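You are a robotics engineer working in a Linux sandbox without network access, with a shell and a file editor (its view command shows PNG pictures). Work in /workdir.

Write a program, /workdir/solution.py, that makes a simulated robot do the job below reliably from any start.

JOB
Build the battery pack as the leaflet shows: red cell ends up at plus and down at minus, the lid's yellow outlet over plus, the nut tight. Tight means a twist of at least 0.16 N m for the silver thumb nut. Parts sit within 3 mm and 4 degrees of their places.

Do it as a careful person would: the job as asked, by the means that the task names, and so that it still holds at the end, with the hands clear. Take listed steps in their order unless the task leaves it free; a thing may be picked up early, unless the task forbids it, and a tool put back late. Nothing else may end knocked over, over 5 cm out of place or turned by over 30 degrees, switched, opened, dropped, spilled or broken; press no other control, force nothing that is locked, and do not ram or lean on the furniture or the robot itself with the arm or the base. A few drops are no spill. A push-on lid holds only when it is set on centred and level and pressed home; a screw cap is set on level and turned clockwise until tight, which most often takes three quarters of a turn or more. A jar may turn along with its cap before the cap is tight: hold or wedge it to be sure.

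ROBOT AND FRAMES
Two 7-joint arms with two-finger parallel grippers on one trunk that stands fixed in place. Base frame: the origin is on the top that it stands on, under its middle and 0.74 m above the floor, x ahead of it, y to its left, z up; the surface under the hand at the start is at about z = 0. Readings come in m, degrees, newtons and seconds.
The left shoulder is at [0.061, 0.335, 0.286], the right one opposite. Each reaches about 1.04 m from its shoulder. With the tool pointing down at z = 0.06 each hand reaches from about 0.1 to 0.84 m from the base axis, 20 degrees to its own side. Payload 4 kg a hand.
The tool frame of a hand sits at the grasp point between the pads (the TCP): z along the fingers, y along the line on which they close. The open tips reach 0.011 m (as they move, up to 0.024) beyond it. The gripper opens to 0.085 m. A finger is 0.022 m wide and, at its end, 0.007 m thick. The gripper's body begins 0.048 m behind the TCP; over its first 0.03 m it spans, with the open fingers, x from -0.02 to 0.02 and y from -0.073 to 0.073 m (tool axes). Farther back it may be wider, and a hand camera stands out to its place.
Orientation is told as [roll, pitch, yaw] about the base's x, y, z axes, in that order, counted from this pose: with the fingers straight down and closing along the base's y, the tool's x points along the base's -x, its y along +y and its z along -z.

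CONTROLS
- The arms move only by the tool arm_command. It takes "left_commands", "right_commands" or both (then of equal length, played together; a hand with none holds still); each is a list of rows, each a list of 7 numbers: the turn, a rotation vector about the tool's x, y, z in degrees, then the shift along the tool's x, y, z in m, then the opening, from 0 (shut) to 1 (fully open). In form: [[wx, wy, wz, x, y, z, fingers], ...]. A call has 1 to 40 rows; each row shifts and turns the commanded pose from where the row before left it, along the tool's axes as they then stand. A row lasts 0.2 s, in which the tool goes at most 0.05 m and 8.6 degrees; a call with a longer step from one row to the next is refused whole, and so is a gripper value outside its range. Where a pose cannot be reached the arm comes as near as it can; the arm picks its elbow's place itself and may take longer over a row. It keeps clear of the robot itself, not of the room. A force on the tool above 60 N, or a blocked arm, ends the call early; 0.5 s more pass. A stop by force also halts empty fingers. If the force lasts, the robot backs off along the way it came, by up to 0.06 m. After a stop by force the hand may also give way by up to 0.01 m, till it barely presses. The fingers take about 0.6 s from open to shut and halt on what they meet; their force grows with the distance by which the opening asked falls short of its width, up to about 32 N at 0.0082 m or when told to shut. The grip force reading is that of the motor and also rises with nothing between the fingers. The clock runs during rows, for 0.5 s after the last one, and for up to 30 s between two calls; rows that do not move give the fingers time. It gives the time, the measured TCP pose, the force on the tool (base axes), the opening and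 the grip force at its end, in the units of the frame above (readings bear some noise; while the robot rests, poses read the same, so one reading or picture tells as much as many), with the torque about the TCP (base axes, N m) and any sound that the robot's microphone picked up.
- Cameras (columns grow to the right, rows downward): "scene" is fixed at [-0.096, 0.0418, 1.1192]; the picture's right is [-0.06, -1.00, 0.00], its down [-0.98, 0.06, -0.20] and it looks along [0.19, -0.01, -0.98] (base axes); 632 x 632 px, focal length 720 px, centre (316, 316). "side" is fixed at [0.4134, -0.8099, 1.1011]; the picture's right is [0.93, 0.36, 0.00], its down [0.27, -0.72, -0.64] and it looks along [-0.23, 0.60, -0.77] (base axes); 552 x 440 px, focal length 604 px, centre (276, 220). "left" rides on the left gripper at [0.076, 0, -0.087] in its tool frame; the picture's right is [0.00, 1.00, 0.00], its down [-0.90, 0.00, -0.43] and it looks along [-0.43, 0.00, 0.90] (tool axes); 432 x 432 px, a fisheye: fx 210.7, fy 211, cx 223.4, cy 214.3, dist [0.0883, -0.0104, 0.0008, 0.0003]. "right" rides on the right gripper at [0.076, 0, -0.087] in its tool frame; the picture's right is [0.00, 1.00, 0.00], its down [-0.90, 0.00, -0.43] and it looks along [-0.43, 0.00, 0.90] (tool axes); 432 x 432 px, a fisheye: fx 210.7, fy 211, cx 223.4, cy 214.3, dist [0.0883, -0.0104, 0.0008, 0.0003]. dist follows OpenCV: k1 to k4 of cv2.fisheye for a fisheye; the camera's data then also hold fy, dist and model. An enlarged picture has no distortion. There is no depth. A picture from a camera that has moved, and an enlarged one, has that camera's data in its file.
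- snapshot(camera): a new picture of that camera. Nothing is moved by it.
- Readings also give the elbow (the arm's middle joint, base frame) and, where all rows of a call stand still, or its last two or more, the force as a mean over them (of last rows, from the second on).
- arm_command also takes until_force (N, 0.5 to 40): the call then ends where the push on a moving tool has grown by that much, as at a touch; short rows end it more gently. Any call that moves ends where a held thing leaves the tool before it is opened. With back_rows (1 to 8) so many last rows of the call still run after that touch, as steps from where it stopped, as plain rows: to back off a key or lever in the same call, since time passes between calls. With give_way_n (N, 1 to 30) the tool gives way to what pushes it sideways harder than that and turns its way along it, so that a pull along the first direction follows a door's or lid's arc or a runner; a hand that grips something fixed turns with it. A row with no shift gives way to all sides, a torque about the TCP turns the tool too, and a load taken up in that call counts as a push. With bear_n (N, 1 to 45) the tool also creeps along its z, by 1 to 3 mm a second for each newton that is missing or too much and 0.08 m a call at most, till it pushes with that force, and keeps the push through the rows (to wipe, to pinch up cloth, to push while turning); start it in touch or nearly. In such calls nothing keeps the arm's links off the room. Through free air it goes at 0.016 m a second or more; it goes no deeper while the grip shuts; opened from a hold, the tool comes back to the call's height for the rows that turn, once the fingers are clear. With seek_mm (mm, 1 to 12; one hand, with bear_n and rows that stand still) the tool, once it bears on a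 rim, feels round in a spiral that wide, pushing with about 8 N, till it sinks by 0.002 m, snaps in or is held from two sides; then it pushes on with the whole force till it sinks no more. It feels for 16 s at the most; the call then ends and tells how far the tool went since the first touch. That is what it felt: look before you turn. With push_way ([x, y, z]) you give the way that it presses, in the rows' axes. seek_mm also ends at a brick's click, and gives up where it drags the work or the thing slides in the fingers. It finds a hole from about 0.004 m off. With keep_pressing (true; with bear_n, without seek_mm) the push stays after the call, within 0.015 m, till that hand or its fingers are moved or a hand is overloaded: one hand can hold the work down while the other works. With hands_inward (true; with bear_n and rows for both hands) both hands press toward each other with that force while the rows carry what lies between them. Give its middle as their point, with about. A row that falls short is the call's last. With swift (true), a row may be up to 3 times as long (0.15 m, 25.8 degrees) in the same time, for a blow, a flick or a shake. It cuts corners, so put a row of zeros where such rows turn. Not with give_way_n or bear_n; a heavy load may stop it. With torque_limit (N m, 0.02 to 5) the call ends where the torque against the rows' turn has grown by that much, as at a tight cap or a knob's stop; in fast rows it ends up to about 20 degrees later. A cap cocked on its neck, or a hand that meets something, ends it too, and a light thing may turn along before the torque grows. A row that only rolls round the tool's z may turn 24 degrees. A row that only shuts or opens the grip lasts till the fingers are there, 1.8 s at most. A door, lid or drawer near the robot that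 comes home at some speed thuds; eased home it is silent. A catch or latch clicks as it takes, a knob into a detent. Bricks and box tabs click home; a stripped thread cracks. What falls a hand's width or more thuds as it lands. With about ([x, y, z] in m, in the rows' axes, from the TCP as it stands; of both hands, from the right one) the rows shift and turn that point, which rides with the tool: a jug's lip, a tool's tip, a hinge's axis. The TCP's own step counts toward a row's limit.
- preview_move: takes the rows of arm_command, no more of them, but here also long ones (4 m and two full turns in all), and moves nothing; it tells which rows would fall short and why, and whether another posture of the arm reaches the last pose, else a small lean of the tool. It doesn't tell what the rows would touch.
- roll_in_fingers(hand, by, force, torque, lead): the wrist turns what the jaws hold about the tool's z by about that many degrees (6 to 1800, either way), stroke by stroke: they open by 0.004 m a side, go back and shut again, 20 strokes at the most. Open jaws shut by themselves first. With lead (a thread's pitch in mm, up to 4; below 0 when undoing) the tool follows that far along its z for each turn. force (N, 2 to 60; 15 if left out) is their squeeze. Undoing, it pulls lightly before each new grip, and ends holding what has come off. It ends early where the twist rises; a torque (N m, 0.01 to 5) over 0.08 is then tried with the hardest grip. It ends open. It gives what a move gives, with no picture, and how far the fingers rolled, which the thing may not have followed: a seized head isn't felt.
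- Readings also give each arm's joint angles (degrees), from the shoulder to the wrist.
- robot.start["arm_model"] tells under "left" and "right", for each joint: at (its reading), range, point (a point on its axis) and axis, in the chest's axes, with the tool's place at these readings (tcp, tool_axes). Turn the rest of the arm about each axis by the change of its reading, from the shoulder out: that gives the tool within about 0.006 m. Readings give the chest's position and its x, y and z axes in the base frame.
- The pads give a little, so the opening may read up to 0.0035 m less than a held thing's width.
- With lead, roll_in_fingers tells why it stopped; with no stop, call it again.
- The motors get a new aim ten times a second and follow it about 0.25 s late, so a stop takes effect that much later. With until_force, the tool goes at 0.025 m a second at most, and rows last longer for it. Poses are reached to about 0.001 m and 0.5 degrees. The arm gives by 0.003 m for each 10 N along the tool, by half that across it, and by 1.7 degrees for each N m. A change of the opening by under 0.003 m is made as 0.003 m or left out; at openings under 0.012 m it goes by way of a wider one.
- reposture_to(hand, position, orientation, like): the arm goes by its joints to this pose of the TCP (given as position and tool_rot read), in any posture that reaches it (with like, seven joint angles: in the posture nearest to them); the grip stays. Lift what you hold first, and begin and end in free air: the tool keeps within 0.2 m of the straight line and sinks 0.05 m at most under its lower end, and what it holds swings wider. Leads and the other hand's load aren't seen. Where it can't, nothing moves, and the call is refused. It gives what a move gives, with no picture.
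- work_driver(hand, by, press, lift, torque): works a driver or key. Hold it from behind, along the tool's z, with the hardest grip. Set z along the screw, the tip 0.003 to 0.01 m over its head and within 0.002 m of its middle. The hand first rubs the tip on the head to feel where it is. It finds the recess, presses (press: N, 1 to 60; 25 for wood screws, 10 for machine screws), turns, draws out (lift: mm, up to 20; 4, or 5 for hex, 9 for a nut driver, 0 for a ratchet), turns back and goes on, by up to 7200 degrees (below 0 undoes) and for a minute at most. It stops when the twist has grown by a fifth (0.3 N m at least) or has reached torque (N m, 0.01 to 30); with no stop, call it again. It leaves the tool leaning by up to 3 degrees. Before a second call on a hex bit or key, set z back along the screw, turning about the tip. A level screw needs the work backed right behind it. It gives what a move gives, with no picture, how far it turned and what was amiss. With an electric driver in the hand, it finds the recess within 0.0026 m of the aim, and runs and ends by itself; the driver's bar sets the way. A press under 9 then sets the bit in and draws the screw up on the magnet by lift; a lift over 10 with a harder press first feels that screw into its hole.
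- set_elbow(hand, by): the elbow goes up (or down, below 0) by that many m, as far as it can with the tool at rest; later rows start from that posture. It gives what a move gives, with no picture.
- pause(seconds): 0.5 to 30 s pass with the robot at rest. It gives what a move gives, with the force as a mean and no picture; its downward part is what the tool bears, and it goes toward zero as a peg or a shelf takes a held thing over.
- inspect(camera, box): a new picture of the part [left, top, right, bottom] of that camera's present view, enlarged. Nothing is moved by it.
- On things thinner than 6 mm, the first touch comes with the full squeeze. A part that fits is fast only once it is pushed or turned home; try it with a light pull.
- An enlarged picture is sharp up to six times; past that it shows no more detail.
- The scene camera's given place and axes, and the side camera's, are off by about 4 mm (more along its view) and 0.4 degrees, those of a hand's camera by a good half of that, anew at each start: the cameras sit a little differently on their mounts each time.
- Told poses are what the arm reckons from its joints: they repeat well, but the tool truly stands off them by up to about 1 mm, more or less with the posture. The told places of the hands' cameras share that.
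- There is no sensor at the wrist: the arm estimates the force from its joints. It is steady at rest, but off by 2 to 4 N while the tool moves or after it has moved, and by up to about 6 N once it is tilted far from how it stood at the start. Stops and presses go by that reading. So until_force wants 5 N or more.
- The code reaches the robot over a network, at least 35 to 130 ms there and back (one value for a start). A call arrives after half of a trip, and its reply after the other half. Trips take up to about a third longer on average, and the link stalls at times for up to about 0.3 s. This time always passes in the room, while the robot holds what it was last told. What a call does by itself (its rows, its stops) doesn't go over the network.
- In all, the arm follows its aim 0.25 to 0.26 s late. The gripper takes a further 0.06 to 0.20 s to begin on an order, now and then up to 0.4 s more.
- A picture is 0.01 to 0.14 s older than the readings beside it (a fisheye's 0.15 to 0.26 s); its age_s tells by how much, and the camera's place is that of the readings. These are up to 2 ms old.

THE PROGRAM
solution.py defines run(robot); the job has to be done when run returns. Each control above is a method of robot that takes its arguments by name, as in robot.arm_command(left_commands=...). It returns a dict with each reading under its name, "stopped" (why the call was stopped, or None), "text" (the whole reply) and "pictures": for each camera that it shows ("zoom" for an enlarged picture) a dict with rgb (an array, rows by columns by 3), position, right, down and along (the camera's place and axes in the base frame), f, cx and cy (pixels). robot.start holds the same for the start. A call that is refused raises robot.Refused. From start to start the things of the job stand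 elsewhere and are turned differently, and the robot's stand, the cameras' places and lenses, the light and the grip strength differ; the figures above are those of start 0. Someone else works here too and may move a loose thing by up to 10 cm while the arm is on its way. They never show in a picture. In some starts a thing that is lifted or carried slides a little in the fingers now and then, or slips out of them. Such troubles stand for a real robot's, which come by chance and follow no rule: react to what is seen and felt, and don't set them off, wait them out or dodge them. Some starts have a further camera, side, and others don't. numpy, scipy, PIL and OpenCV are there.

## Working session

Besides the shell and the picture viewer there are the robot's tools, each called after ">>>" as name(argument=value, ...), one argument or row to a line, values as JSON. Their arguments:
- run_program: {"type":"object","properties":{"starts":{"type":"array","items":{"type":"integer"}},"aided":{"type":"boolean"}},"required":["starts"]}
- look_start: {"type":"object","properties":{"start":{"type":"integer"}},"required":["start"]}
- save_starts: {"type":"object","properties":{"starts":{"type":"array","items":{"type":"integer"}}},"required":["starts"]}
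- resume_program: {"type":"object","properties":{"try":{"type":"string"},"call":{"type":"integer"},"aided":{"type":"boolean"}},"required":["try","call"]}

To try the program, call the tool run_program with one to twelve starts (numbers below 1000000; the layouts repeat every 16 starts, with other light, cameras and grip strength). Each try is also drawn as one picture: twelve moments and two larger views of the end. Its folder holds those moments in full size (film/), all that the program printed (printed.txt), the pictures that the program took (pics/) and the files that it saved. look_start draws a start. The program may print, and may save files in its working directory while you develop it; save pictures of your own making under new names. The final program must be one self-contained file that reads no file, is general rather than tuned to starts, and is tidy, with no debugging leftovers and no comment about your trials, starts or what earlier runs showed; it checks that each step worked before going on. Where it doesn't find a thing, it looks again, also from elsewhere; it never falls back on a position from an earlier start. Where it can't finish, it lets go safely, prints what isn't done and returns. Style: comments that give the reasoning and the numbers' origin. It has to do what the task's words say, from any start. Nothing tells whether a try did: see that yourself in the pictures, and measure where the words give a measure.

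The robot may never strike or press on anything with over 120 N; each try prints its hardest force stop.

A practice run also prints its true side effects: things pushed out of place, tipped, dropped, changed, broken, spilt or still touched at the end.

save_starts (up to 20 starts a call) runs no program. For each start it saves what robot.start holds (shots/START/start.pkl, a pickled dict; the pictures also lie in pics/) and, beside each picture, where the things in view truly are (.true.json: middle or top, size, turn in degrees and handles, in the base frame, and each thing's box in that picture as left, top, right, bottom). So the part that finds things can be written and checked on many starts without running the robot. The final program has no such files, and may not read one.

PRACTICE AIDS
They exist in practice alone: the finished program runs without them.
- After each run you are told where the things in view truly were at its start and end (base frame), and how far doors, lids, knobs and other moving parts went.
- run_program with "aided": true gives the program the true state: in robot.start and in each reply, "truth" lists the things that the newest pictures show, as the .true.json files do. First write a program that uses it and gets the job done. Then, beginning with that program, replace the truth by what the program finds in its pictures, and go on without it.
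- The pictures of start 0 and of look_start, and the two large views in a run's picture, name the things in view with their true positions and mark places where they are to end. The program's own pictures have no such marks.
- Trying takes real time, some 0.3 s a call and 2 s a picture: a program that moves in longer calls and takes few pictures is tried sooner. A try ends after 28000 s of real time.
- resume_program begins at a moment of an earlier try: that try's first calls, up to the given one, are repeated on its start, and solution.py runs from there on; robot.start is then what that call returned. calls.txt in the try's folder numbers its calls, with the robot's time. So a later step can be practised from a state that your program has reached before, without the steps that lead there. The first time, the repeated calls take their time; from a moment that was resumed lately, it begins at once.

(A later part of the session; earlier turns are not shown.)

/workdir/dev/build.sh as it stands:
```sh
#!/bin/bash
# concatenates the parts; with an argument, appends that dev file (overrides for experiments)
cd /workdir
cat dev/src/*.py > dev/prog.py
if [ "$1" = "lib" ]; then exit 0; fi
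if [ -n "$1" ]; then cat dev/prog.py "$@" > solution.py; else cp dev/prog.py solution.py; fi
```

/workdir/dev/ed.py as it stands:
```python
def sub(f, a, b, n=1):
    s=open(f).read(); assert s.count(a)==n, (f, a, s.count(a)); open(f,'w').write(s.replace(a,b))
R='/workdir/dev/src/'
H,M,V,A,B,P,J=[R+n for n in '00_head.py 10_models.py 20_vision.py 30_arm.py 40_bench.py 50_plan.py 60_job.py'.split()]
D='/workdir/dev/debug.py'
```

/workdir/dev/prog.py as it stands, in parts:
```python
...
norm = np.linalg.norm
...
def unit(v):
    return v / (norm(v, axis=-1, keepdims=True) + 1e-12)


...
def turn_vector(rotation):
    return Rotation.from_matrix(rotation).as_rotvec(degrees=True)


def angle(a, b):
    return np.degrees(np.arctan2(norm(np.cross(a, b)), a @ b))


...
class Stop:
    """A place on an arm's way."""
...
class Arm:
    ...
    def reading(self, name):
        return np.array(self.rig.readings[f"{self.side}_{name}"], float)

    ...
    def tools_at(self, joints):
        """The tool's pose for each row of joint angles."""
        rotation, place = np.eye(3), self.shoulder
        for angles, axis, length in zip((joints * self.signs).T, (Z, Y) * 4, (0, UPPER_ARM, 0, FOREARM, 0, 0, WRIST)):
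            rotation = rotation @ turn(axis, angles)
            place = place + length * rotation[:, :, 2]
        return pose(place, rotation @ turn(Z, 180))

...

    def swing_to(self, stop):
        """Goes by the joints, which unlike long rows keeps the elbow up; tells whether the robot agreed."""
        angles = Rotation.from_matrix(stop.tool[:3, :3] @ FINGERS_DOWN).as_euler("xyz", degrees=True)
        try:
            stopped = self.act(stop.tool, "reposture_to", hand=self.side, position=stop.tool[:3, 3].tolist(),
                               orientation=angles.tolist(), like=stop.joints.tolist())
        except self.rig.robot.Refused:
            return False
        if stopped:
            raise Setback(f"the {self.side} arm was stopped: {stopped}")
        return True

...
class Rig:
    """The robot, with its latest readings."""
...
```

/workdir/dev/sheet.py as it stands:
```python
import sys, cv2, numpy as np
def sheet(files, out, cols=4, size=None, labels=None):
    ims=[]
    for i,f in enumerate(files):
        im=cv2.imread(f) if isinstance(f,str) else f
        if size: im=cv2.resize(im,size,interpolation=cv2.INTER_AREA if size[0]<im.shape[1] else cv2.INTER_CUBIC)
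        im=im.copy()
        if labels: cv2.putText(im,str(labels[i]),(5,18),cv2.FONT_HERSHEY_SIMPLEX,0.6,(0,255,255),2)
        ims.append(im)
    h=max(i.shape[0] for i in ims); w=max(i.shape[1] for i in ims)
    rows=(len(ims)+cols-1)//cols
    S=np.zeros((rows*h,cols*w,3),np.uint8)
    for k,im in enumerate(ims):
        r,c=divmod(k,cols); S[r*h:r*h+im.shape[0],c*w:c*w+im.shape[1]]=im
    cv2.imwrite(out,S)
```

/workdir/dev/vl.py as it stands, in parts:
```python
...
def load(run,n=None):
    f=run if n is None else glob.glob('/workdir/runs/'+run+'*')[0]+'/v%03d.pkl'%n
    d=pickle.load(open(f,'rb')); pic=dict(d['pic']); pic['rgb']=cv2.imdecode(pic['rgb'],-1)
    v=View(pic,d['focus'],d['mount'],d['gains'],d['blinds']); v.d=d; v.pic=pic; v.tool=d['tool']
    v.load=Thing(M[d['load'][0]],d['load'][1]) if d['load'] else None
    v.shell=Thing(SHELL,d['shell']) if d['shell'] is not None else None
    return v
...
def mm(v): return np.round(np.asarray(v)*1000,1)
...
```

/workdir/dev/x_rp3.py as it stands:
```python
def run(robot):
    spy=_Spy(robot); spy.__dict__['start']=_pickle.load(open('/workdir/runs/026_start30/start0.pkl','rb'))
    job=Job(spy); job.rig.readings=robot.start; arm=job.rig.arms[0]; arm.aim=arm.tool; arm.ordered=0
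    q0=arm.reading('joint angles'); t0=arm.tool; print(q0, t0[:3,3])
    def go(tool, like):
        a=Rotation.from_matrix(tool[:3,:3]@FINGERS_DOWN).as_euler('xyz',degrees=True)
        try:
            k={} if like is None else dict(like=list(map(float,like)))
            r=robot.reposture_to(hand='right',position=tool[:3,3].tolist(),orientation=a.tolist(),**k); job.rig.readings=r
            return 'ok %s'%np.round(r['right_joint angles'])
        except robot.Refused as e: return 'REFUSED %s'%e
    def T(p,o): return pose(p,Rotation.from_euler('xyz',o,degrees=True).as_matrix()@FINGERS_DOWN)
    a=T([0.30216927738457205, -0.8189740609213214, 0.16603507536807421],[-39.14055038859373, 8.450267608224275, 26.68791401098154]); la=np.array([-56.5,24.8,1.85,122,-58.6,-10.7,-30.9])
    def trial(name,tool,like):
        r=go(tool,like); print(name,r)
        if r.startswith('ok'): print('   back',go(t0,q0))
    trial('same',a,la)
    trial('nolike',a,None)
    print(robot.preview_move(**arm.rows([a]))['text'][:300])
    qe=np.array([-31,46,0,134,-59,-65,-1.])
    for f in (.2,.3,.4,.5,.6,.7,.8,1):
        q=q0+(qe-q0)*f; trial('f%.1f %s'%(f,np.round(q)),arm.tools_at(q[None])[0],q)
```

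```bash
cd /workdir; cat > /tmp/k1.py <<'EOF'
import sys; sys.path.insert(0,'/workdir/dev')
from vl import *
class R: start=pickle.load(open('/workdir/runs/026_start30/start0.pkl','rb'))
rig=Rig(R); arm=rig.arms[0]
q0=np.array([-82.1,27.2,3.7,112.7,-43.9,32.7,-89.7]); qe=np.array([-31,46,0,134,-59,-65,-1.])
def show(n,a,b):
    P=arm.tools_at(np.linspace(a,b,41)); p=P[:,:3,3]; d=unit(p[-1]-p[0]); dev=norm(np.cross(p-p[0],d),axis=1).max()
    print(n,'z',mm([p[0,2],p[:,2].min(),p[-1,2]]),'dev',mm(dev),'len',mm(norm(p[-1]-p[0])),'lean',np.round([angle(t[:3,2],-Z) for t in P[::8]]), 'rot', round(norm(turn_vector(P[0,:3,:3].T@P[-1,:3,:3]))))
for f in (.2,.4,.5,.6,.7,.8,1): show(f,q0,q0+(qe-q0)*f)
show('same',q0,np.array([-56.5,24.8,1.85,122,-58.6,-10.7,-30.9]))
show('nolike',q0,np.array([-44,26,19,122,-16,-6,-76.]))
EOF
python3 /tmp/k1.py
```

```text
0.2 z [138.1  96.6  96.6] dev 1.0 len 52.9 lean [25. 25. 24. 24. 24. 24.] rot 25
0.4 z [138.1  71.8  71.8] dev 4.0 len 85.3 lean [25. 24. 24. 25. 26. 29.] rot 51
0.5 z [138.1  67.1  67.1] dev 6.8 len 93.9 lean [25. 24. 24. 26. 29. 33.] rot 65
0.6 z [138.1  66.9  68.2] dev 11.8 len 97.9 lean [25. 24. 25. 27. 32. 38.] rot 79
0.7 z [138.1  66.9  75.2] dev 20.7 len 98.6 lean [25. 24. 25. 30. 36. 44.] rot 93
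0.8 z [138.1  66.9  88.3] dev 34.7 len 98.5 lean [25. 24. 26. 32. 40. 51.] rot 108
1 z [138.1  66.9 131.4] dev 71.6 len 112.4 lean [25. 24. 29. 38. 51. 65.] rot 138
same z [138.1 137.7 165.7] dev 14.1 len 100.0 lean [25. 27. 29. 32. 36. 40.] rot 71
nolike z [138.1 124.7 165.4] dev 17.8 len 98.0 lean [25. 22. 23. 27. 33. 40.] rot 71
```

```bash
cd /workdir; python3 - <<'EOF'
s=open('dev/x_rp3.py').read()
s=s[:s.index("    trial('same',a,la)")]
s+='''    qe=np.array([-31,46,0,134,-59,-65,-1.])
    F=lambda q: arm.tools_at(np.array(q,float)[None])[0]
    for d in ([0,0,0,0,0,0,0],[0,0,0,0,10,0,-10],[0,0,0,0,20,0,-20],[0,0,0,0,-10,0,10],[0,0,10,0,0,0,0],[0,0,0,0,0,-5,0],[0,0,0,0,0,5,0]):
        trial('like+%s'%d,a,la+d)
    for d in ([0,0,0,0,0,0,0],[0,0,0,0,0,-5,0],[0,0,0,0,0,5,0],[0,0,0,0,0,10,0],[-5,0,0,0,0,0,0],[0,3,0,0,0,0,0],[0,6,0,0,0,0,0],[0,0,0,-5,0,0,0],[0,0,0,0,0,0,-10],[0,0,0,0,8,0,0]):
        trial('pose+%s'%d,F(la+d),la+d)
    q=q0+(qe-q0)*.3; q[1]-=12; print('via',go(F(q),q)); print('same',go(a,la))
    for f in (.6,.7,.8,1):
        q=q0+(qe-q0)*f; q[1]-=12; print(f,go(F(q),q))
'''
open('dev/x_rp3.py','w').write(s)
EOF
dev/build.sh dev/debug.py dev/x_rp3.py
```

```text
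(no output)
```

>>> resume_program(
  try="030_start30",
  call=563,
  aided=true,
)

```text
start 30: the program ran to its end; ended at 1210 s after 35 calls; force stops 0; side effects: range nut is still touched; picture: runs/032_start30/film.png
truly, at the start (base frame, m): green cell middle [0.298, -0.371, 0.035], turned -147.0 degrees; green cell middle [0.242, -0.295, 0.041], turned 88.0 degrees; green cell middle [0.311, -0.5, 0.035], turned -155.0 degrees; green cell middle [0.237, -0.433, 0.041], turned 88.0 degrees; blue cell spacer middle [0.069, -0.738, 0.006], turned -113.0 degrees; black contact lid middle [0.325, -0.704, 0.011], turned -73.0 degrees; silver thumb nut middle [0.275, -0.569, 0.008], turned -132.0 degrees; leaflet middle [0.488, 0.04, 0.133], turned -90.0 degrees; leaflet middle [0.509, -0.596, 0.133], turned -92.0 degrees; wooden cell rack middle [0.24, -0.364, 0.015], turned -92.0 degrees; white pack shell middle [0.199, -0.58, 0.049], turned -90.0 degrees
truly, at the end (base frame, m): green cell middle [0.199, -0.538, 0.043], turned 93.0 degrees; green cell middle [0.2, -0.622, 0.043], turned -14.0 degrees; green cell middle [0.2, -0.597, 0.043], turned 146.0 degrees; green cell middle [0.199, -0.562, 0.043], turned 31.0 degrees; blue cell spacer middle [0.2, -0.58, 0.062], turned -90.0 degrees; black contact lid middle [0.199, -0.58, 0.083], turned -90.0 degrees; silver thumb nut middle [0.342, -0.8, 0.214], turned -164.0 degrees; leaflet middle [0.509, -0.596, 0.133], turned -92.0 degrees; white pack shell middle [0.199, -0.58, 0.049], turned -90.0 degrees; spring clamp middle [0.481, 0.589, 0.013], turned 125.0 degrees; ball bearing middle [0.274, 0.36, 0.024], turned -90.0 degrees; gold shaft nut middle [0.274, 0.31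, 0.028], turned 90.0 degrees; bearing peg board middle [0.274, 0.31, 0.013], turned -90.0 degrees
[-82.1  27.2   3.7 112.7 -43.9  32.7 -89.7] [ 0.2101 -0.7908  0.1392]
like+[0, 0, 0, 0, 0, 0, 0] REFUSED it found no way there; nothing moved
like+[0, 0, 0, 0, 10, 0, -10] ok [-52.  25.   8. 122. -49.  -9. -42.]
   back ok [-82.  27.   4. 113. -44.  33. -89.]
like+[0, 0, 0, 0, 20, 0, -20] ok [-50.  25.  11. 122. -43.  -7. -48.]
   back ok [-81.  27.   5. 113. -45.  33. -89.]
like+[0, 0, 0, 0, -10, 0, 10] REFUSED it found no way there; nothing moved
like+[0, 0, 10, 0, 0, 0, 0] ok [-55.  25.   5. 122. -56. -10. -33.]
   back ok [-82.  27.   4. 113. -44.  33. -89.]
like+[0, 0, 0, 0, 0, -5, 0] REFUSED it found no way there; nothing moved
like+[0, 0, 0, 0, 0, 5, 0] ok [-54.  25.   6. 122. -56.  -9. -34.]
   back ok [-81.  27.   5. 113. -45.  33. -89.]
pose+[0, 0, 0, 0, 0, 0, 0] ok [-55.  26.   4. 121. -57. -10. -33.]
   back ok [-82.  27.   5. 113. -45.  33. -89.]
pose+[0, 0, 0, 0, 0, -5, 0] REFUSED it found no way there; nothing moved
pose+[0, 0, 0, 0, 0, 5, 0] ok [-56.  26.   4. 121. -56.  -4. -33.]
   back ok [-82.  27.   4. 113. -44.  33. -89.]
pose+[0, 0, 0, 0, 0, 10, 0] ok [-57.  26.   2. 121. -54.  -1. -35.]
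   back ok [-82.  27.   4. 113. -44.  33. -90.]
pose+[-5, 0, 0, 0, 0, 0, 0] REFUSED it found no way there; nothing moved
pose+[0, 3, 0, 0, 0, 0, 0] ok [-56.  28.   3. 121. -59. -10. -31.]
   back ok [-82.  27.   4. 113. -44.  32. -90.]
pose+[0, 6, 0, 0, 0, 0, 0] ok [-57.  31.   2. 122. -55. -10. -34.]
   back ok [-82.  27.   4. 113. -44.  32. -89.]
pose+[0, 0, 0, -5, 0, 0, 0] ok [-56.  25.   4. 116. -55. -10. -34.]
   back ok [-82.  27.   4. 112. -43.  33. -90.]
pose+[0, 0, 0, 0, 0, 0, -10] ok [-57.  26.   2. 121. -59. -10. -40.]
   back ok [-81.  27.   5. 113. -45.  33. -89.]
pose+[0, 0, 0, 0, 8, 0, 0] ok [-57.  26.   2. 121. -50. -10. -32.]
   back ok [-82.  27.   4. 113. -44.  33. -89.]
via ok [-67.  22.   2. 118. -50.   3. -62.]
same ok [-56.  25.   3. 122. -55. -10. -34.]
0.6 ok [-51.  27.   2. 124. -53. -25. -36.]
0.7 ok [-47.  29.   2. 127. -54. -35. -28.]
0.8 ok [-42.  31.   1. 129. -55. -45. -19.]
1 ok [-33.  34.  -1. 133. -59. -65.  -0.]
```

```bash
cd /workdir; cat > /tmp/e1.py <<'EOF'
import sys; sys.path.insert(0,'/workdir/dev')
from ed import *
sub(A,'''    def swing_to(self, stop):
''','''    def swing_to(self, stop, halvings=2):
''')
sub(A,'''        except self.rig.robot.Refused:
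            return False
''','''        except self.rig.robot.Refused:   # a way that is refused whole may be accepted in halves
            joints = (self.reading("joint angles") + stop.joints) / 2
            halves = Stop(self.tools_at(joints[None])[0], joints), stop
            return halvings > 0 and all(self.swing_to(half, halvings - 1) for half in halves)
''')
EOF
python3 /tmp/e1.py; cat dev/x_drop.py; dev/build.sh dev/debug.py dev/x_drop.py
```

```text
_dropped = []
_rnd = None
def _drop(r, s, plan):
    global _rnd
    m = plan.part.model; arm = plan.arm
    if _rnd is None: _rnd = np.random.default_rng(int(abs(plan.part.place[0])*1e4))
    if m in _dropped or plan.moves_left: return
    if m is CELL and _rnd.random() < .5 and len(s.bench.filled) < 3: return
    _dropped.append(m); room = s.bench.room()
    for _ in range(30):
        f = _rnd.random()*.8; p = arm.aim[:3,3] + f*(s.bench.shell.place-arm.aim[:3,3])*[1,1,0] + _rnd.normal(0,.02,3)*[1,1,0]
        t = arm.hover(tool_pose(p, yaw_of(arm.aim)+_rnd.normal(0,30), turn(Z,_rnd.random()*360)@X*_rnd.random()*55), room, arm.outline())
        if t[2,3] < .2 and arm.travel(t, room): break
    arm.set_fingers(FULL_OPENING); arm.ordered = FULL_OPENING
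    raise Setback('DROPPED ' + m.name)
_wrap(Job, 'pick', _drop)
def _no_tighten(s): s.is_tight = True
Job.tighten = _no_tighten
MOST_STEPS = 28
```

>>> run_program(
  starts=[25,35,22,42],
  aided=true,
)

```text
start 25: the program ran to its end; ended at 701 s after 387 calls; force stops 0; side effects: none; picture: runs/033_start25/film.png
truly, at the start (base frame, m): 
truly, at the end (base frame, m): green cell middle [0.249, -0.447, 0.043], turned -131.0 degrees; green cell middle [0.249, -0.472, 0.043], turned -7.0 degrees; green cell middle [0.249, -0.388, 0.043], turned -76.0 degrees; green cell middle [0.249, -0.412, 0.043], turned -24.0 degrees; blue cell spacer middle [0.249, -0.429, 0.062], turned 90.0 degrees; black contact lid middle [0.249, -0.43, 0.083], turned -90.0 degrees; silver thumb nut middle [0.249, -0.43, 0.1], turned -9.0 degrees; ball bearing middle [0.324, 0.51, 0.024], turned -90.0 degrees; gold shaft nut middle [0.324, 0.46, 0.028], turned 90.0 degrees; wooden cell rack middle [0.239, -0.202, 0.015], turned -96.0 degrees; bearing peg board middle [0.324, 0.46, 0.013], turned -90.0 degrees; ball bearing middle [0.324, 0.41, 0.024], turned -90.0 degrees; red motor bell middle [0.229, 0.4, 0.024], turned -70.0 degrees; wound stator middle [0.229, 0.08, 0.016], turned -90.0 degrees; spring clamp middle [0.531, 0.739, 0.013], turned 125.0 degrees
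Setback: DROPPED cell
Setback: DROPPED spacer
Setback: DROPPED lid
Setback: DROPPED nut
The pack is built and the nut is tight.

start 35: the program ran to its end; ended at 1434 s after 774 calls; force stops 0; side effects: none; picture: runs/033_start35/film.png
truly, at the start (base frame, m): 
truly, at the end (base frame, m): green cell middle [0.199, -0.562, 0.043], turned -160.0 degrees; green cell middle [0.199, -0.538, 0.043], turned -79.0 degrees; green cell middle [0.199, -0.597, 0.043], turned -139.0 degrees; green cell middle [0.199, -0.622, 0.043], turned 20.0 degrees; blue cell spacer middle [0.199, -0.58, 0.062], turned -90.0 degrees; black contact lid middle [0.199, -0.58, 0.083], turned -90.0 degrees; silver thumb nut middle [0.301, -0.796, 0.008], turned -44.0 degrees; wound stator middle [0.179, -0.07, 0.016], turned -90.0 degrees; leaflet middle [0.488, 0.04, 0.133], turned -90.0 degrees; spring clamp middle [0.481, 0.589, 0.013], turned 125.0 degrees; ball bearing middle [0.274, 0.36, 0.024], turned -90.0 degrees; gold shaft nut middle [0.274, 0.31, 0.028], turned 90.0 degrees; wooden cell rack middle [0.234, -0.343, 0.015], turned -100.0 degrees; bearing peg board middle [0.274, 0.31, 0.013], turned -90.0 degrees
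Setback: the cell slipped out of the fingers
Setback: DROPPED cell
Setback: the cell slipped out of the fingers
Setback: the cell slipped out of the fingers
Setback: DROPPED spacer
Setback: the spacer slipped out of the fingers
Setback: the spacer could not be taken where it lay
Setback: the spacer slipped out of the fingers
Setback: DROPPED lid
Setback: no lid is where one seemed to be
Setback: DROPPED nut
Setback: no nut is where one seemed to be
Setback: no nut is where one seemed to be
Setback: no nut is where one seemed to be
Setback: the nut could not be taken where it lay
Setback: the nut slipped out of the fingers
Not done: 1 x nut not in place; the nut not tightened

start 22: the program ran to its end; ended at 829 s after 450 calls; force stops 0; side effects: none; picture: runs/033_start22/film.png
truly, at the start (base frame, m): green cell middle [0.366, -0.44, 0.041], turned 105.0 degrees; green cell middle [0.354, -0.395, 0.041], turned 105.0 degrees; green cell middle [0.37, -0.335, 0.035], turned -103.0 degrees; green cell middle [0.39, -0.528, 0.041], turned 105.0 degrees; blue cell spacer middle [0.338, -0.658, 0.006], turned -119.0 degrees; black contact lid middle [0.41, -0.834, 0.011], turned -44.0 degrees; silver thumb nut middle [0.223, -0.387, 0.008], turned -2.0 degrees; leaflet middle [0.538, 0.09, 0.133], turned -90.0 degrees; white pack shell middle [0.249, -0.53, 0.049], turned -90.0 degrees; wooden cell rack middle [0.372, -0.462, 0.015], turned -75.0 degrees; wound stator middle [0.229, -0.02, 0.016], turned -90.0 degrees
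truly, at the end (base frame, m): green cell middle [0.25, -0.488, 0.043], turned 20.0 degrees; green cell middle [0.249, -0.572, 0.043], turned 77.0 degrees; green cell middle [0.249, -0.548, 0.043], turned 10.0 degrees; green cell middle [0.25, -0.513, 0.043], turned 47.0 degrees; blue cell spacer middle [0.249, -0.53, 0.062], turned -91.0 degrees; black contact lid middle [0.249, -0.53, 0.083], turned -91.0 degrees; silver thumb nut middle [0.249, -0.53, 0.1], turned 73.0 degrees; wound stator middle [0.229, -0.02, 0.016], turned -90.0 degrees; ball bearing middle [0.324, 0.41, 0.024], turned -90.0 degrees; gold shaft nut middle [0.324, 0.36, 0.028], turned 90.0 degrees; bearing peg board middle [0.324, 0.36, 0.013], turned -90.0 degrees; leaflet middle [0.538, 0.09, 0.133], turned -90.0 degrees; spring clamp middle [0.531, 0.639, 0.013], turned 125.0 degrees; ball bearing middle [0.324, 0.31, 0.024], turned -90.0 degrees; red motor bell middle [0.229, 0.3, 0.024], turned -70.0 degrees
Setback: DROPPED cell
Setback: DROPPED spacer
Setback: DROPPED lid
Setback: DROPPED nut
Setback: the nut slipped out of the fingers
Setback: no nut is where one seemed to be
The pack is built and the nut is tight.

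start 42: the program ran to its end; ended at 1073 s after 556 calls; force stops 0; side effects: none; picture: runs/033_start42/film.png
truly, at the start (base frame, m): 
truly, at the end (base frame, m): green cell middle [0.249, -0.048, 0.043], turned -175.0 degrees; green cell middle [0.249, -0.013, 0.043], turned 112.0 degrees; green cell middle [0.249, 0.012, 0.043], turned -137.0 degrees; green cell middle [0.249, -0.072, 0.043], turned 124.0 degrees; blue cell spacer middle [0.249, -0.03, 0.062], turned 90.0 degrees; black contact lid middle [0.249, -0.031, 0.083], turned -90.0 degrees; silver thumb nut middle [0.249, -0.03, 0.099], turned -159.0 degrees; wound stator middle [0.229, 0.48, 0.016], turned -90.0 degrees; leaflet middle [0.538, 0.59, 0.133], turned -90.0 degrees; ball bearing middle [0.324, 0.81, 0.024], turned -90.0 degrees; red motor bell middle [0.229, 0.8, 0.024], turned -70.0 degrees; gold shaft nut middle [0.324, 0.86, 0.028], turned 90.0 degrees
Setback: DROPPED cell
Setback: DROPPED spacer
Setback: the spacer is no longer where it was
Setback: the spacer is no longer where it was
Setback: the spacer is no longer where it was
Setback: DROPPED lid
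Setback: DROPPED nut
The pack is built and the nut is tight.
```

```bash
cd /workdir; grep -E "STEP|refined|SETBACK|PLAN|ADAPT|set_in|held|no way|REFUSED|picked" runs/033_start35/log.txt | cut -c1-210 | sed -n '12,200p'
```

```text
[102.5 c62 r 66] PLAN right cell left=0 pick yaw -178 lean 0 tw 5 z 62.3 -> [ 198.3 -538.1   43. ] yaw 90 lean 0 tw -35
[116.1 c71 r 72]  picked w 0.0207 N 28.9 q [ -4.2   6.7  -1.2 128.8   0.1  44.5   5.1]
[116.1 c72 r 73]   stop: stopped (right hand): the held thing left the tool [0.3012, -0.4101, 0.1709] F [0.3, -0.5, -0.2] T [-0.04, -0.15, -0.18] w 0.0
[117.7 c72 r 73] SETBACK the cell slipped out of the fingers
[133.4 c82 r 82] STEP filled [2] loose l0.40(221,-170,14) n0.71(23,-365,12) c0.54(221,-407,41) l0.58(299,-600,6) n0.81(51,-493,10) c0.60(244,-275,41) c0.56(223,-265,35) s0.87(65,-643,5)
[140.1 c85 r 87]  refined v22 cell m0.78 [ 244.6 -275.    40.9] up[-0.  0. -1.] b-1.4 
[140.1 c87 r 87] PLAN right cell left=0 pick yaw -158 lean 12 tw 3 z 68.0 -> [ 198.4 -562.6   43. ] yaw 90 lean 12 tw -18
[156.9 c97 r 94]  picked w 0.0207 N 28.6 q [ 16.2   6.5  -1.5 131.1   1.2  54.5   3.5]
[156.9 c97 r 94]   no way right [ 246.8 -274.1  169.6] -> [ 241.9 -335.6  169.6] [ 19. -14.  -0. 150.  22.  35. -37.]
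[156.9 c97 r 94]   no way right [ 246.8 -274.1  169.6] -> [ 236.9 -382.1  170.6] [ 14.  -5.  -0. 144.  25.  45.  32.]
[156.9 c97 r 94]   no way right [ 246.8 -274.1  169.6] -> [ 191.1 -492.7  169.6] [-128.    7.   -0.  164.  -65.   47. -117.]
[166.7 c102 r100] SETBACK DROPPED cell
[179.1 c111 r113] STEP filled [2] loose c0.54(221,-407,41) s0.87(65,-643,5) c0.83(398,-404,10) c0.46(330,-435,10) l0.54(261,-170,14) l0.51(295,-602,7) n0.92(48,-497,10) n0.71(23,-365,12)
[190.1 c114 r118]  refined v27 cell m0.75 [ 402.9 -405.7   10.5] up[1.   0.05 0.  ] b-32.7 | true [0.403, -0.405, 0.011] tilt 90 yaw -33.0
[190.1 c116 r119] PLAN right cell left=0 pick yaw -132 lean 66 tw 158 z 27.2 -> [ 198.3 -538.1   43. ] yaw 90 lean 25 tw -13
[212.3 c128 r128]  picked w 0.0207 N 28.8 q [-60.9  49.2  -1.7 113.2 -50.4  75.6 147.7]
[223.8 c132 r136]  held v29 cell m0.79 d[-0.8  0.5  0.4] turn[-0.2 -4.4  0.1] [ 151.5 -556.6  143.2] | true [0.152, -0.557, 0.143] tilt 4 yaw -79.0
[231.5 c135 r141]  set_in True off [-0.5  0.   0.4]
[239.5 c141 r145] STEP filled [0, 2] loose c0.54(221,-407,41) s0.87(65,-643,5) l0.54(261,-170,14) l0.51(295,-602,7) n0.92(48,-497,10) n0.71(23,-365,12) c0.72(333,-437,10)
[243.3 c144 r148]  refined v31 cell m0.85 [ 221.6 -410.9   41. ] up[-0.  0. -1.] b-25.0 | true [0.222, -0.411, 0.041] tilt 180 yaw 81.0
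[243.3 c146 r148] PLAN right cell left=0 pick yaw 150 lean 12 tw -2 z 68.1 -> [ 198.5 -622.1   43. ] yaw 90 lean 12 tw -17
[256.9 c155 r155]  picked w 0.0211 N 28.6 q [-26.1   4.7   1.7 133.   -0.6  54.1  -1.9]
[261.1 c158 r159]  held v33 cell m0.73 d[0.4 0.3 0.1] turn[ 0.  -0.3 -0. ] [ 152.  -641.7  142.6] | true [0.152, -0.642, 0.143] tilt 180 yaw 21.0
[268.8 c161 r164]  set_in True off [-0.1  0.4 -0.1]
[276.6 c167 r168] STEP filled [0, 2, 3] loose s0.87(65,-643,5) l0.54(261,-170,14) l0.51(295,-602,7) n0.92(48,-497,10) c0.72(333,-437,10)
[286.0 c170 r172]  refined v35 cell m0.73 [ 334.1 -437.3   10.5] up[ 1.   -0.01  0.  ] b-176.9 | true [0.335, -0.437, 0.011] tilt 90 yaw -177.0
[286.0 c172 r174] PLAN right cell left=1 pick yaw -87 lean 45 tw -6 z 26.3 -> [ 278.4 -760.1   35. ] yaw 90 lean 45 tw -1
[308.4 c183 r184]  picked w 0.0207 N 28.7 q [ 24.7  28.5   0.7 135.1  55.6  52.6  19.6]
[308.4 c184 r185]   stop: stopped (right hand): the held thing left the tool [0.3367, -0.4487, 0.1766] F [1.2, -0.5, -1.8] T [-0.33, 0.18, -0.08] w 0.0
[310.3 c184 r185] SETBACK the cell slipped out of the fingers
[330.9 c196 r201] STEP filled [0, 2, 3] loose s0.86(65,-643,5) c0.41(361,-444,10) l0.56(295,-602,6) l0.54(232,-170,14) n0.92(48,-497,10) n0.71(23,-365,12)
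[343.7 c200 r206]  refined v40 cell m0.75 [ 361.  -455.3   10.5] up[ 1.   -0.03  0.  ] b156.9 | true [0.362, -0.455, 0.011] tilt 90 yaw -23.0
[343.7 c202 r207] PLAN right cell left=1 pick yaw -113 lean 25 tw 28 z 27.8 -> [ 198.4 -780.1   35. ] yaw 150 lean 65 tw 10
[361.1 c213 r215]   stop: row 7 (right hand): the held thing left the tool;  [0.3632, -0.4511, 0.1361] F [-0.2, 0.0, -1.5] T [-0.19, -0.2, -0.13] w 0.0
[362.8 c213 r215] SETBACK the cell slipped out of the fingers
[384.3 c226 r232] STEP filled [0, 2, 3] loose s0.86(65,-643,5) c0.49(357,-453,10) l0.55(296,-601,6) l0.54(221,-171,14) n0.92(48,-497,10) n0.76(192,-515,12) n0.71(24,-366,12)
[397.2 c230 r236]  refined v45 cell m0.75 [ 363.4 -455.6   10.5] up[1. 0. 0.] b-23.4 | true [0.364, -0.455, 0.011] tilt 90 yaw -23.0
[397.2 c232 r237] PLAN right cell left=1 pick yaw -113 lean 25 tw 28 z 27.8 -> [ 298.4 -820.1   35. ] yaw 150 lean 65 tw 7
[415.9 c243 r246]  picked w 0.0207 N 28.6 q [ -2.9  23.4   0.2 121.1  31.6  49.2  46.1]
[430.0 c250 r256]  held v47 cell m0.69 d[0.7 0.  0.2] turn[0.  0.1 0.1] [ 279.8 -774.   143.3] | true [0.28, -0.774, 0.143] tilt 179 yaw -152.0
[430.0 c250 r256] ADAPTED right cell left=1 pick yaw -113 lean 25 tw 28 z 27.8 -> [ 218.4 -780.1   35. ] yaw 150 lean 65 tw 13
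[439.6 c253 r262]  set_in True off [ 0.2 -0.2 -0. ]
[440.9 c254 r263] STEP filled [0, 2, 3] loose s0.86(65,-643,5) l0.55(296,-601,6) l0.54(221,-171,14) n0.92(48,-497,10) n0.76(192,-515,12) n0.71(24,-366,12) c1.00(218,-780,35)
[456.4 c262 r270]  refined v48 cell m0.87 [ 217.5 -779.2   35. ] up[ 0.  0. -1.] b-36.6 | true [0.218, -0.779, 0.035] tilt 180 yaw -152.0
[456.4 c264 r271] PLAN right cell left=0 pick yaw 98 lean 0 tw -12 z 62.3 -> [ 198.4 -562.6   43. ] yaw 90 lean 0 tw -32
[471.6 c273 r277]  picked w 0.0211 N 29.0 q [-69.   30.1   2.9  92.5  -1.8  57.5  -9.5]
[475.6 c276 r280]  held v50 cell m0.65 d[-0.   0.1  0. ] turn[-0.  -0.1  0. ] [ 151.9 -543.6  142.8] | true [0.152, -0.544, 0.143] tilt 180 yaw -160.0
[483.3 c279 r285]  set_in True off [-0.  -0.3 -0.5]
[490.3 c285 r288] STEP filled [0, 1, 2, 3] loose s0.86(65,-643,5) l0.55(296,-601,6) l0.54(221,-171,14) n0.92(48,-497,10) n0.76(192,-515,12) n0.71(24,-366,12)
[494.0 c288 r290]  refined v52 spacer m0.93 [  70.  -644.     5.6] up[0. 0. 1.] b69.5 | true [0.071, -0.644, 0.006] tilt 0 yaw -111.0
[494.0 c290 r291] PLAN right spacer left=0 pick yaw 70 lean 0 tw -23 z 25.2 -> [ 198.4 -580.1   61.5] yaw 90 lean 0 tw -30
[509.6 c300 r297]  picked w 0.0281 N 28.4 q [-84.7  16.4   4.5 125.3  -2.   38.4 -20.2]
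[515.6 c303 r300] SETBACK DROPPED spacer
[527.7 c311 r309] STEP filled [0, 1, 2, 3] loose l0.54(221,-171,14) n0.92(48,-497,10) n0.76(192,-515,12) n0.71(24,-366,12) s0.85(67,-549,5) l0.51(295,-601,6) n0.71(355,-656,12)
[538.6 c316 r314]  refined v56 spacer m0.93 [  72.6 -550.5    5.6] up[0. 0. 1.] b-132.8 | true [0.073, -0.551, 0.006] tilt 0 yaw -133.0
[538.6 c318 r315] PLAN right spacer left=0 pick yaw 47 lean 12 tw -16 z 26.9 -> [ 198.4 -580.1   61.5] yaw 90 lean 12 tw -18
[555.3 c328 r322]  picked w 0.0281 N 29.0 q [-93.3  12.5   4.5 132.9 -11.2  44.9 -26.4]
[555.3 c329 r323]   stop: stopped (right hand): the held thing left the tool [0.1521, -0.6002, 0.1351] F [-2.3, 1.5, 0.0] T [-0.29, -0.46, -0.29] w 0.0
[557.3 c329 r323] SETBACK the spacer slipped out of the fingers
[571.8 c339 r332] STEP filled [0, 1, 2, 3] loose l0.54(221,-171,14) n0.71(24,-366,12) n0.91(53,-498,10) s0.93(151,-601,5) l0.55(295,-601,6) n0.76(192,-515,12) n0.71(355,-650,12)
[583.6 c344 r337]  refined v60 spacer m0.90 [ 155.9 -602.7    5.6] up[0. 0. 1.] b-89.8 | true [0.157, -0.602, 0.006] tilt 0 yaw -90.0
[599.2 c350 r345] SETBACK the spacer could not be taken where it lay
[617.6 c362 r357] STEP filled [0, 1, 2, 3] loose l0.54(221,-171,14) n0.71(24,-366,12) n0.91(53,-498,10) n0.76(192,-515,12) s0.86(114,-610,5) l0.57(296,-601,6) n0.78(347,-642,12)
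[628.9 c367 r362]  refined v63 spacer m0.94 [ 118.5 -611.6    5.6] up[0. 0. 1.] b89.6 | true [0.119, -0.612, 0.006] tilt 0 yaw -90.0
[628.9 c369 r362] PLAN right spacer left=1 pick yaw 90 lean 18 tw -6 z 27.5 -> [ 218.4 -840.1    5.5] yaw 120 lean 18 tw 9
[644.1 c379 r369]   stop: row 6 (right hand): the held thing left the tool;  [0.1181, -0.655, 0.1312] F [-2.2, 0.2, 1.0] T [-0.16, -0.29, -0.3] w 0.0
[645.7 c379 r369] SETBACK the spacer slipped out of the fingers
[661.0 c389 r379] STEP filled [0, 1, 2, 3] loose l0.54(221,-171,14) n0.71(24,-366,12) n0.91(53,-498,10) n0.57(192,-515,12) n0.78(347,-642,12) s0.86(120,-636,5) l0.54(295,-602,6)
[672.3 c394 r384]  refined v67 spacer m0.95 [ 125.  -636.7    5.6] up[0. 0. 1.] b94.1 | true [0.126, -0.637, 0.006] tilt 0 yaw -86.0
[672.3 c396 r384] PLAN right spacer left=0 pick yaw 94 lean 25 tw -4 z 27.7 -> [ 198.4 -580.1   61.5] yaw 90 lean 25 tw -13
[689.7 c406 r391]  picked w 0.0281 N 28.8 q [-78.5  32.6   2.8 102.9  -3.5  69.4  -2.9]
[692.1 c409 r394]  held v69 spacer m0.69 d[ 1.6 -0.2  0.2] turn[-0.   0.3  0. ] [ 152.  -600.7  112.7] | true [0.152, -0.599, 0.111] tilt 0 yaw -90.0
[716.6 c413 r416]  set_in True off [-2.  -1.1  1.7]
[725.2 c419 r420] STEP filled [0, 1, 2, 3, 4] loose l0.54(221,-171,14) n0.71(24,-366,12) n0.91(53,-498,10) n0.57(192,-515,12) n0.78(347,-642,12) l0.54(295,-602,6)
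[735.4 c422 r425]  refined v71 lid m0.66 [ 301.  -602.7    7.1] up[0. 0. 1.] b-102.0 | true [0.302, -0.602, 0.011] tilt 0 yaw 78.0
[735.4 c424 r426] PLAN right lid left=0 pick yaw -102 lean 0 tw 126 z 25.1 -> [ 198.4 -580.1   79. ] yaw 90 lean 0 tw -30
[751.5 c434 r433]  picked w 0.0281 N 29.0 q [-49.9  21.5  -1.5 116.6   0.7  41.9 126. ]
[756.0 c437 r435] SETBACK DROPPED lid
[768.7 c445 r445] STEP filled [0, 1, 2, 3, 4] loose l0.54(221,-171,14) n0.71(24,-366,12) n0.91(53,-498,10) n0.57(192,-515,12) l0.51(256,-612,6)
[799.7 c458 r460] SETBACK no lid is where one seemed to be
[817.4 c468 r470] STEP filled [0, 1, 2, 3, 4] loose n0.71(24,-366,12) n0.91(53,-498,10) n0.57(192,-515,12) l0.51(256,-613,7)
[826.9 c472 r474]  refined v81 lid m0.59 [ 261.6 -614.1    7.1] up[0. 0. 1.] b-68.7 | true [0.262, -0.614, 0.011] tilt 0 yaw 111.0
[826.9 c474 r475] PLAN right lid left=0 pick yaw 111 lean 0 tw -13 z 25.1 -> [ 198.4 -580.1   79. ] yaw -90 lean 0 tw 146
[843.4 c484 r481]  picked w 0.0281 N 28.1 q [-54.2  23.9   2.8 112.7  -1.6  43.5 -10.6]
[852.7 c487 r487]  held v83 lid m0.46 d[-0.  -0.6  0. ] turn[-0.  -0.1  0. ] [ 271.8 -549.6  115.1] | true [0.272, -0.549, 0.119] tilt 0 yaw -90.0
[858.3 c490 r491]  set_in True off [ 0.1 -0.2  0. ]
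[866.3 c496 r494] STEP filled [0, 1, 2, 3, 4, 5] loose n0.71(24,-366,12) n0.91(53,-498,10) n0.57(192,-515,12)
[883.1 c502 r501]  refined v85 nut m0.91 [  53.4 -498.3   10.5] up[0. 0. 1.] b-91.0 | true [0.054, -0.499, 0.008] tilt 0 yaw 166.0
[883.1 c504 r502] PLAN right nut left=1 pick yaw 89 lean 18 tw -0 z 27.4 -> [ 318.4 -720.1   10.5] yaw 120 lean 18 tw -3
[904.5 c514 r511]  picked w 0.0246 N 28.8 q [-89.1  12.9   3.4 134.4  -0.4  50.4   1.8]
[910.5 c518 r516]  held v88 nut m0.78 d[-0.3 -0.2  0. ] turn[-0.  -0.1  0. ] [ 364.5 -738.9  118.3] | true [0.365, -0.739, 0.116] tilt 0 yaw -163.0
[924.2 c521 r529]  set_in True off [-0.1 -0.3 -0.1]
[925.8 c522 r530] STEP filled [0, 1, 2, 3, 4, 5] loose n0.53(24,-366,12) n0.57(192,-515,12) n1.00(318,-720,10)
[941.9 c530 r538]  refined v89 nut m0.94 [ 318.2 -721.    10.6] up[0. 0. 1.] b-49.2 | true [0.319, -0.721, 0.008] tilt 0 yaw -163.0
[941.9 c532 r538] PLAN right nut left=0 pick yaw 131 lean 0 tw 7 z 28.2 -> [ 198.4 -580.1  102.5] yaw -180 lean 0 tw 60
[963.4 c542 r547]  picked w 0.025 N 28.7 q [-55.1  32.    2.4  97.   -1.6  51.    8.9]
[974.4 c546 r555] SETBACK DROPPED nut
[989.1 c556 r562] STEP filled [0, 1, 2, 3, 4, 5] loose n0.53(24,-366,12) n0.73(197,-521,12)
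[1022.9 c569 r577] SETBACK no nut is where one seemed to be
[1034.3 c577 r583] STEP filled [0, 1, 2, 3, 4, 5] loose n0.53(24,-366,12) n0.71(355,-655,12)
[1060.8 c590 r595] SETBACK no nut is where one seemed to be
[1073.1 c598 r601] STEP filled [0, 1, 2, 3, 4, 5] loose n0.53(24,-366,12)
[1073.1 c598 r601]   no way right [288.2 -97.4 355.7] -> [  -7.9 -404.6  136.3] [-130.   16.   -0.  138.    0.   55.  145.]
[1073.1 c598 r601]   no way right [288.2 -97.4 355.7] -> [  -7.9 -404.6  142.5] [-130.   15.   -0.  138.    0.   57.  115.]
[1073.1 c598 r601]   no way right [288.2 -97.4 355.7] -> [  -7.9 -404.6  141.2] [-130.   15.   -0.  138.    0.   57. -125.]
[1073.1 c598 r601]   no way right [288.2 -97.4 355.7] -> [  -7.9 -404.6  133.1] [-130.   17.   -0.  139.    0.   55. -155.]
[1073.1 c598 r601]   no way right [288.2 -97.4 355.7] -> [  -7.9 -404.6  142.9] [-130.   15.   -0.  138.    0.   57.   85.]
[1073.1 c598 r601]   no way right [288.2 -97.4 355.7] -> [  -7.9 -404.6  142.9] [-130.   15.   -0.  138.    0.   57.  -95.]
[1073.1 c598 r601]   no way right [288.2 -97.4 355.7] -> [  -7.9 -404.6  141.2] [-130.   15.   -0.  138.    0.   57.   55.]
[1073.1 c598 r601]   no way right [288.2 -97.4 355.7] -> [  -7.9 -404.6  142.5] [-130.   15.   -0.  138.    0.   57.  -65.]
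[1086.2 c604 r607]   no way right [  -7.9 -404.7  132.9] -> [  -9.1 -406.   205.5] [-130.   -9.   -0.  138.    0.   67.  115.]
[1086.2 c604 r607]   no way right [  -7.9 -404.7  132.9] -> [  89.2 -290.3  185.5] [ 50.   3.  -0. 140.   0.  67.  -5.]
[1086.2 c604 r607]   no way right [  -7.9 -404.7  132.9] -> [  -9.1 -406.   205.5] [-130.   -9.   -0.  138.    0.   67.  145.]
[1086.2 c604 r607]   no way right [  -7.9 -404.7  132.9] -> [  -9.1 -406.   205.5] [-130.   -9.   -0.  138.    0.   67. -125.]
[1086.2 c604 r607]   no way right [  -7.9 -404.7  132.9] -> [  -9.1 -406.   205.5] [-130.   -9.   -0.  138.    0.   67.   85.]
[1086.2 c604 r607]   no way right [  -7.9 -404.7  132.9] -> [  -9.1 -406.   205.5] [-130.   -9.   -0.  138.    0.   67.  -95.]
[1086.2 c604 r607]   no way right [  -7.9 -404.7  132.9] -> [  -9.1 -406.   205.5] [-130.   -9.   -0.  138.    0.   67. -155.]
[1086.2 c604 r607]   no way right [  -7.9 -404.7  132.9] -> [  89.2 -290.3  185.5] [ 50.   3.  -0. 140.   0.  67.  25.]
[1086.2 c604 r607]   no way right [  -7.9 -404.7  132.9] -> [  89.2 -290.3  185.5] [ 50.   3.  -0. 140.   0.  67. -35.]
[1086.2 c604 r607]   no way right [  -7.9 -404.7  132.9] -> [  -9.1 -406.   205.5] [-130.   -9.   -0.  138.    0.   67.   55.]
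[1086.2 c604 r607]   no way right [  -7.9 -404.7  132.9] -> [  -9.1 -406.   205.5] [-130.   -9.   -0.  138.    0.   67.  -65.]
[1086.2 c604 r607]   no way right [  -7.9 -404.7  132.9] -> [  89.2 -290.3  185.5] [ 50.   3.  -0. 140.   0.  67.  55.]
[1086.2 c604 r607]   no way right [  -7.9 -404.7  132.9] -> [  -7.9 -404.6  142.9] [-130.   15.   -0.  138.    0.   57.  -95.]
[1086.2 c604 r607]   no way right [  -7.9 -404.7  132.9] -> [  -7.9 -404.6  142.5] [-130.   15.   -0.  138.    0.   57.  -65.]
[1091.8 c607 r610]   no way right [  -8.  -404.6  136.3] -> [  -7.9 -404.6  142.9] [-130.   15.   -0.  138.    0.   57.   85.]
[1091.8 c607 r610]   no way right [  -8.  -404.6  136.3] -> [  -7.9 -404.6  141.2] [-130.   15.   -0.  138.    0.   57.   55.]
[1091.8 c607 r610]   no way right [  -8.  -404.6  136.3] -> [  -7.9 -404.6  142.5] [-130.   15.   -0.  138.    0.   57.  115.]
[1097.4 c610 r612] SETBACK no nut is where one seemed to be
[1131.9 c633 r632] STEP filled [0, 1, 2, 3, 4, 5] loose n0.70(422,-738,12)
[1144.5 c639 r638]  refined v117 nut m0.75 [ 423.8 -738.8   12.3] up[ 0.94 -0.35  0.  ] b-47.3 | true [0.422, -0.74, 0.012] tilt 90 yaw -47.0
[1167.8 c645 r650] SETBACK the nut could not be taken where it lay
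[1185.3 c656 r658] STEP filled [0, 1, 2, 3, 4, 5] loose n0.92(403,-723,12)
[1227.9 c673 r676]  refined v124 nut m0.82 [ 409.2 -725.2   12.3] up[ 0.94 -0.34  0.  ] b-44.9 | true [0.408, -0.727, 0.012] tilt 90 yaw 136.0
[1227.9 c675 r677] PLAN right nut left=2 pick yaw 46 lean 16 tw -59 z 31.9 -> [ 198.4 -820.1   12.3] yaw 120 lean 6 tw 12
[1252.9 c685 r688]  picked w 0.025 N 28.8 q [-52.2  30.2   2.2 101.6 -16.3  35.3 -68.1]
[1252.9 c686 r690]   stop: stopped (right hand): the held thing left the tool [0.3067, -0.78, 0.1396] F [-1.1, -1.0, 1.9] T [0.06, -0.08, 0.0] w 0.0
[1256.4 c686 r690] SETBACK the nut slipped out of the fingers
[1272.0 c696 r697] STEP filled [0, 1, 2, 3, 4, 5] loose n0.82(271,-772,5)
[1291.5 c704 r706]  refined v129 nut m0.89 [ 277.  -773.3    5.5] up[ 0. -0. -1.] b-94.3 | true [0.278, -0.773, 0.008] tilt 180 yaw -107.0
[1291.5 c706 r706] PLAN right nut left=2 pick yaw 146 lean 65 tw 18 z 21.8 -> [ 238.4 -760.1   12.3] yaw 120 lean 25 tw 4
[1318.7 c720 r716]  picked w 0.0246 N 28.9 q [-95.8  46.9   0.2 138.5  59.5 -67.9   5.2]
[1334.3 c728 r728]  held v132 nut m0.36 d[0.5 0.2 0.1] turn[ 0. -0.  0.] [ 192.2 -741.7  124.8] | true [0.194, -0.743, 0.124] tilt 90 yaw -150.0
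[1334.3 c728 r729] ADAPTED right nut left=1 pick yaw 146 lean 65 tw 18 z 21.8 -> [ 278.4 -800.1   12.3] yaw 120 lean 25 tw 3
[1344.5 c731 r735]  set_in True off [-0.6  0.5  0.4]
[1345.9 c732 r736] STEP filled [0, 1, 2, 3, 4, 5] loose n1.00(277,-799,12)
[1376.8 c746 r749]  refined v135 nut m0.84 [ 277.2 -799.1   12.3] up[ 0.93 -0.36  0.  ] b29.6 | true [0.28, -0.801, 0.012] tilt 90 yaw -150.0
[1376.8 c748 r749] PLAN right nut left=1 pick yaw 120 lean 45 tw 1 z 26.2 -> [ 198.4 -780.1   10.5] yaw 150 lean 45 tw 24
[1399.2 c760 r757]  picked w 0.0242 N 28.7 q [-68.2  27.5   1.1 136.1  13.2 -29.   -5.6]
[1410.7 c765 r767]  held v138 nut m0.47 d[-2.1 -0.   3.6] turn[-0. -1.  0.] [ 213.9 -731.5  117.7] | true [0.217, -0.734, 0.115] tilt 0 yaw -134.0
[1410.7 c765 r768] ADAPTED right nut left=1 pick yaw 120 lean 45 tw 1 z 26.2 -> [ 298.4 -800.1   10.5] yaw -120 lean 45 tw 30
[1423.6 c769 r777]  set_in True off [-0.3  0.3 -0.1]
```

```bash
cd /workdir; grep -E "STEP|refined|SETBACK|PLAN|ADAPT|set_in|held|no way|REFUSED|picked|note" runs/033_start42/log.txt | cut -c1-210 | grep -B8 -A8 "no longer"
```

```text
[429.9 c238 r235]  note v43 l0.56(364,-28,6) n0.92(122,99,10) 
[429.9 c239 r239]  note v44 l0.60(360,-31,7) 
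[429.9 c240 r243]  note v45 l0.58(361,-31,6) n0.89(120,94,10) n0.76(69,280,12) 
[449.9 c245 r249]  note v46 s0.44(288,-66,5) complete
[449.9 c245 r249] STEP filled [0, 1, 2, 3] loose l0.58(361,-31,6) n0.89(120,94,10) n0.76(69,280,12) s0.44(288,-66,5)
[456.5 c248 r253]  note v47 s0.76(284,-65,5) l0.65(356,-31,7) complete
[456.5 c248 r253]  refined v47 spacer m0.76 [283.5 -65.7   5.5] up[0. 0. 1.] b88.3 | true [0.284, -0.065, 0.014] tilt 158 yaw -92.0
[456.5 c250 r254] PLAN left spacer left=1 pick yaw 88 lean 12 tw -22 z 26.8 -> [429.4 250.2   5.5] yaw 180 lean 12 tw 8
[469.4 c257 r259] SETBACK the spacer is no longer where it was
[485.3 c267 r269]  note v50 l0.56(364,-28,6) 
[485.3 c268 r273]  note v51 l0.57(364,-28,6) n0.92(122,99,10) 
[485.3 c269 r277]  note v52 l0.60(360,-31,7) 
[485.3 c270 r281]  note v53 l0.58(360,-31,7) n0.89(120,94,10) n0.76(71,279,12) 
[502.5 c274 r287]  note v54 s0.58(280,-65,5) l0.75(354,-30,7) complete
[502.5 c274 r287] STEP filled [0, 1, 2, 3] loose n0.89(120,94,10) n0.76(71,279,12) s0.58(280,-65,5) l0.75(354,-30,7)
[513.1 c277 r293]  note v55 s0.65(283,-64,5) l0.55(356,-30,7) complete
[513.1 c277 r293]  refined v55 spacer m0.65 [284.4 -64.8   5.5] up[0. 0. 1.] b-91.5 | true [0.284, -0.065, 0.014] tilt 158 yaw -92.0
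[532.0 c285 r301]  note v56 s0.76(285,-65,5) l0.62(356,-32,7) complete
[532.0 c285 r301]  refined v56 spacer m0.76 [283.8 -66.    5.5] up[0. 0. 1.] b-91.6 | true [0.284, -0.065, 0.014] tilt 158 yaw -92.0
[532.0 c287 r302] PLAN left spacer left=1 pick yaw 88 lean 12 tw -22 z 26.8 -> [ 329.4 -209.8    5.5] yaw 60 lean 12 tw -46
[544.9 c294 r307] SETBACK the spacer is no longer where it was
[561.0 c304 r316]  note v59 l0.56(364,-28,6) 
[561.0 c305 r320]  note v60 l0.55(364,-28,6) n0.92(122,99,10) 
[561.0 c306 r323]  note v61 l0.60(360,-31,7) 
[561.0 c307 r327]  note v62 l0.59(361,-31,7) n0.89(120,94,10) n0.76(70,279,12) 
[577.1 c311 r332]  note v63 s0.60(280,-65,5) l0.76(355,-31,7) complete
[577.1 c311 r332] STEP filled [0, 1, 2, 3] loose n0.89(120,94,10) n0.76(70,279,12) s0.60(280,-65,5) l0.76(355,-31,7)
[587.6 c314 r338]  note v64 s0.65(284,-65,5) l0.54(355,-30,7) complete
[587.6 c314 r338]  refined v64 spacer m0.65 [284.6 -65.3   5.5] up[0. 0. 1.] b-91.5 | true [0.284, -0.065, 0.014] tilt 158 yaw -92.0
[587.6 c316 r339] PLAN right spacer left=1 pick yaw 89 lean 12 tw -50 z 26.9 -> [ 349.4 -229.8    5.5] yaw -120 lean 12 tw 21
[601.3 c323 r343] SETBACK the spacer is no longer where it was
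[618.2 c333 r353]  note v67 l0.56(365,-28,6) 
[618.2 c334 r357]  note v68 l0.56(365,-27,6) n0.92(122,99,10) 
[618.2 c335 r361]  note v69 l0.59(360,-31,7) 
[618.2 c336 r364]  note v70 l0.58(360,-31,7) n0.89(120,94,10) n0.76(70,279,12) 
[637.6 c341 r372]  note v71 s0.44(287,-66,5) complete
[637.6 c341 r372] STEP filled [0, 1, 2, 3] loose l0.58(360,-31,7) n0.89(120,94,10) n0.76(70,279,12) s0.44(287,-66,5)
[644.1 c344 r376]  note v72 s0.76(284,-65,5) l0.64(357,-32,7) complete
[644.1 c344 r376]  refined v72 spacer m0.76 [283.7 -65.8   5.5] up[0. 0. 1.] b88.4 | true [0.284, -0.065, 0.014] tilt 158 yaw -92.0
```

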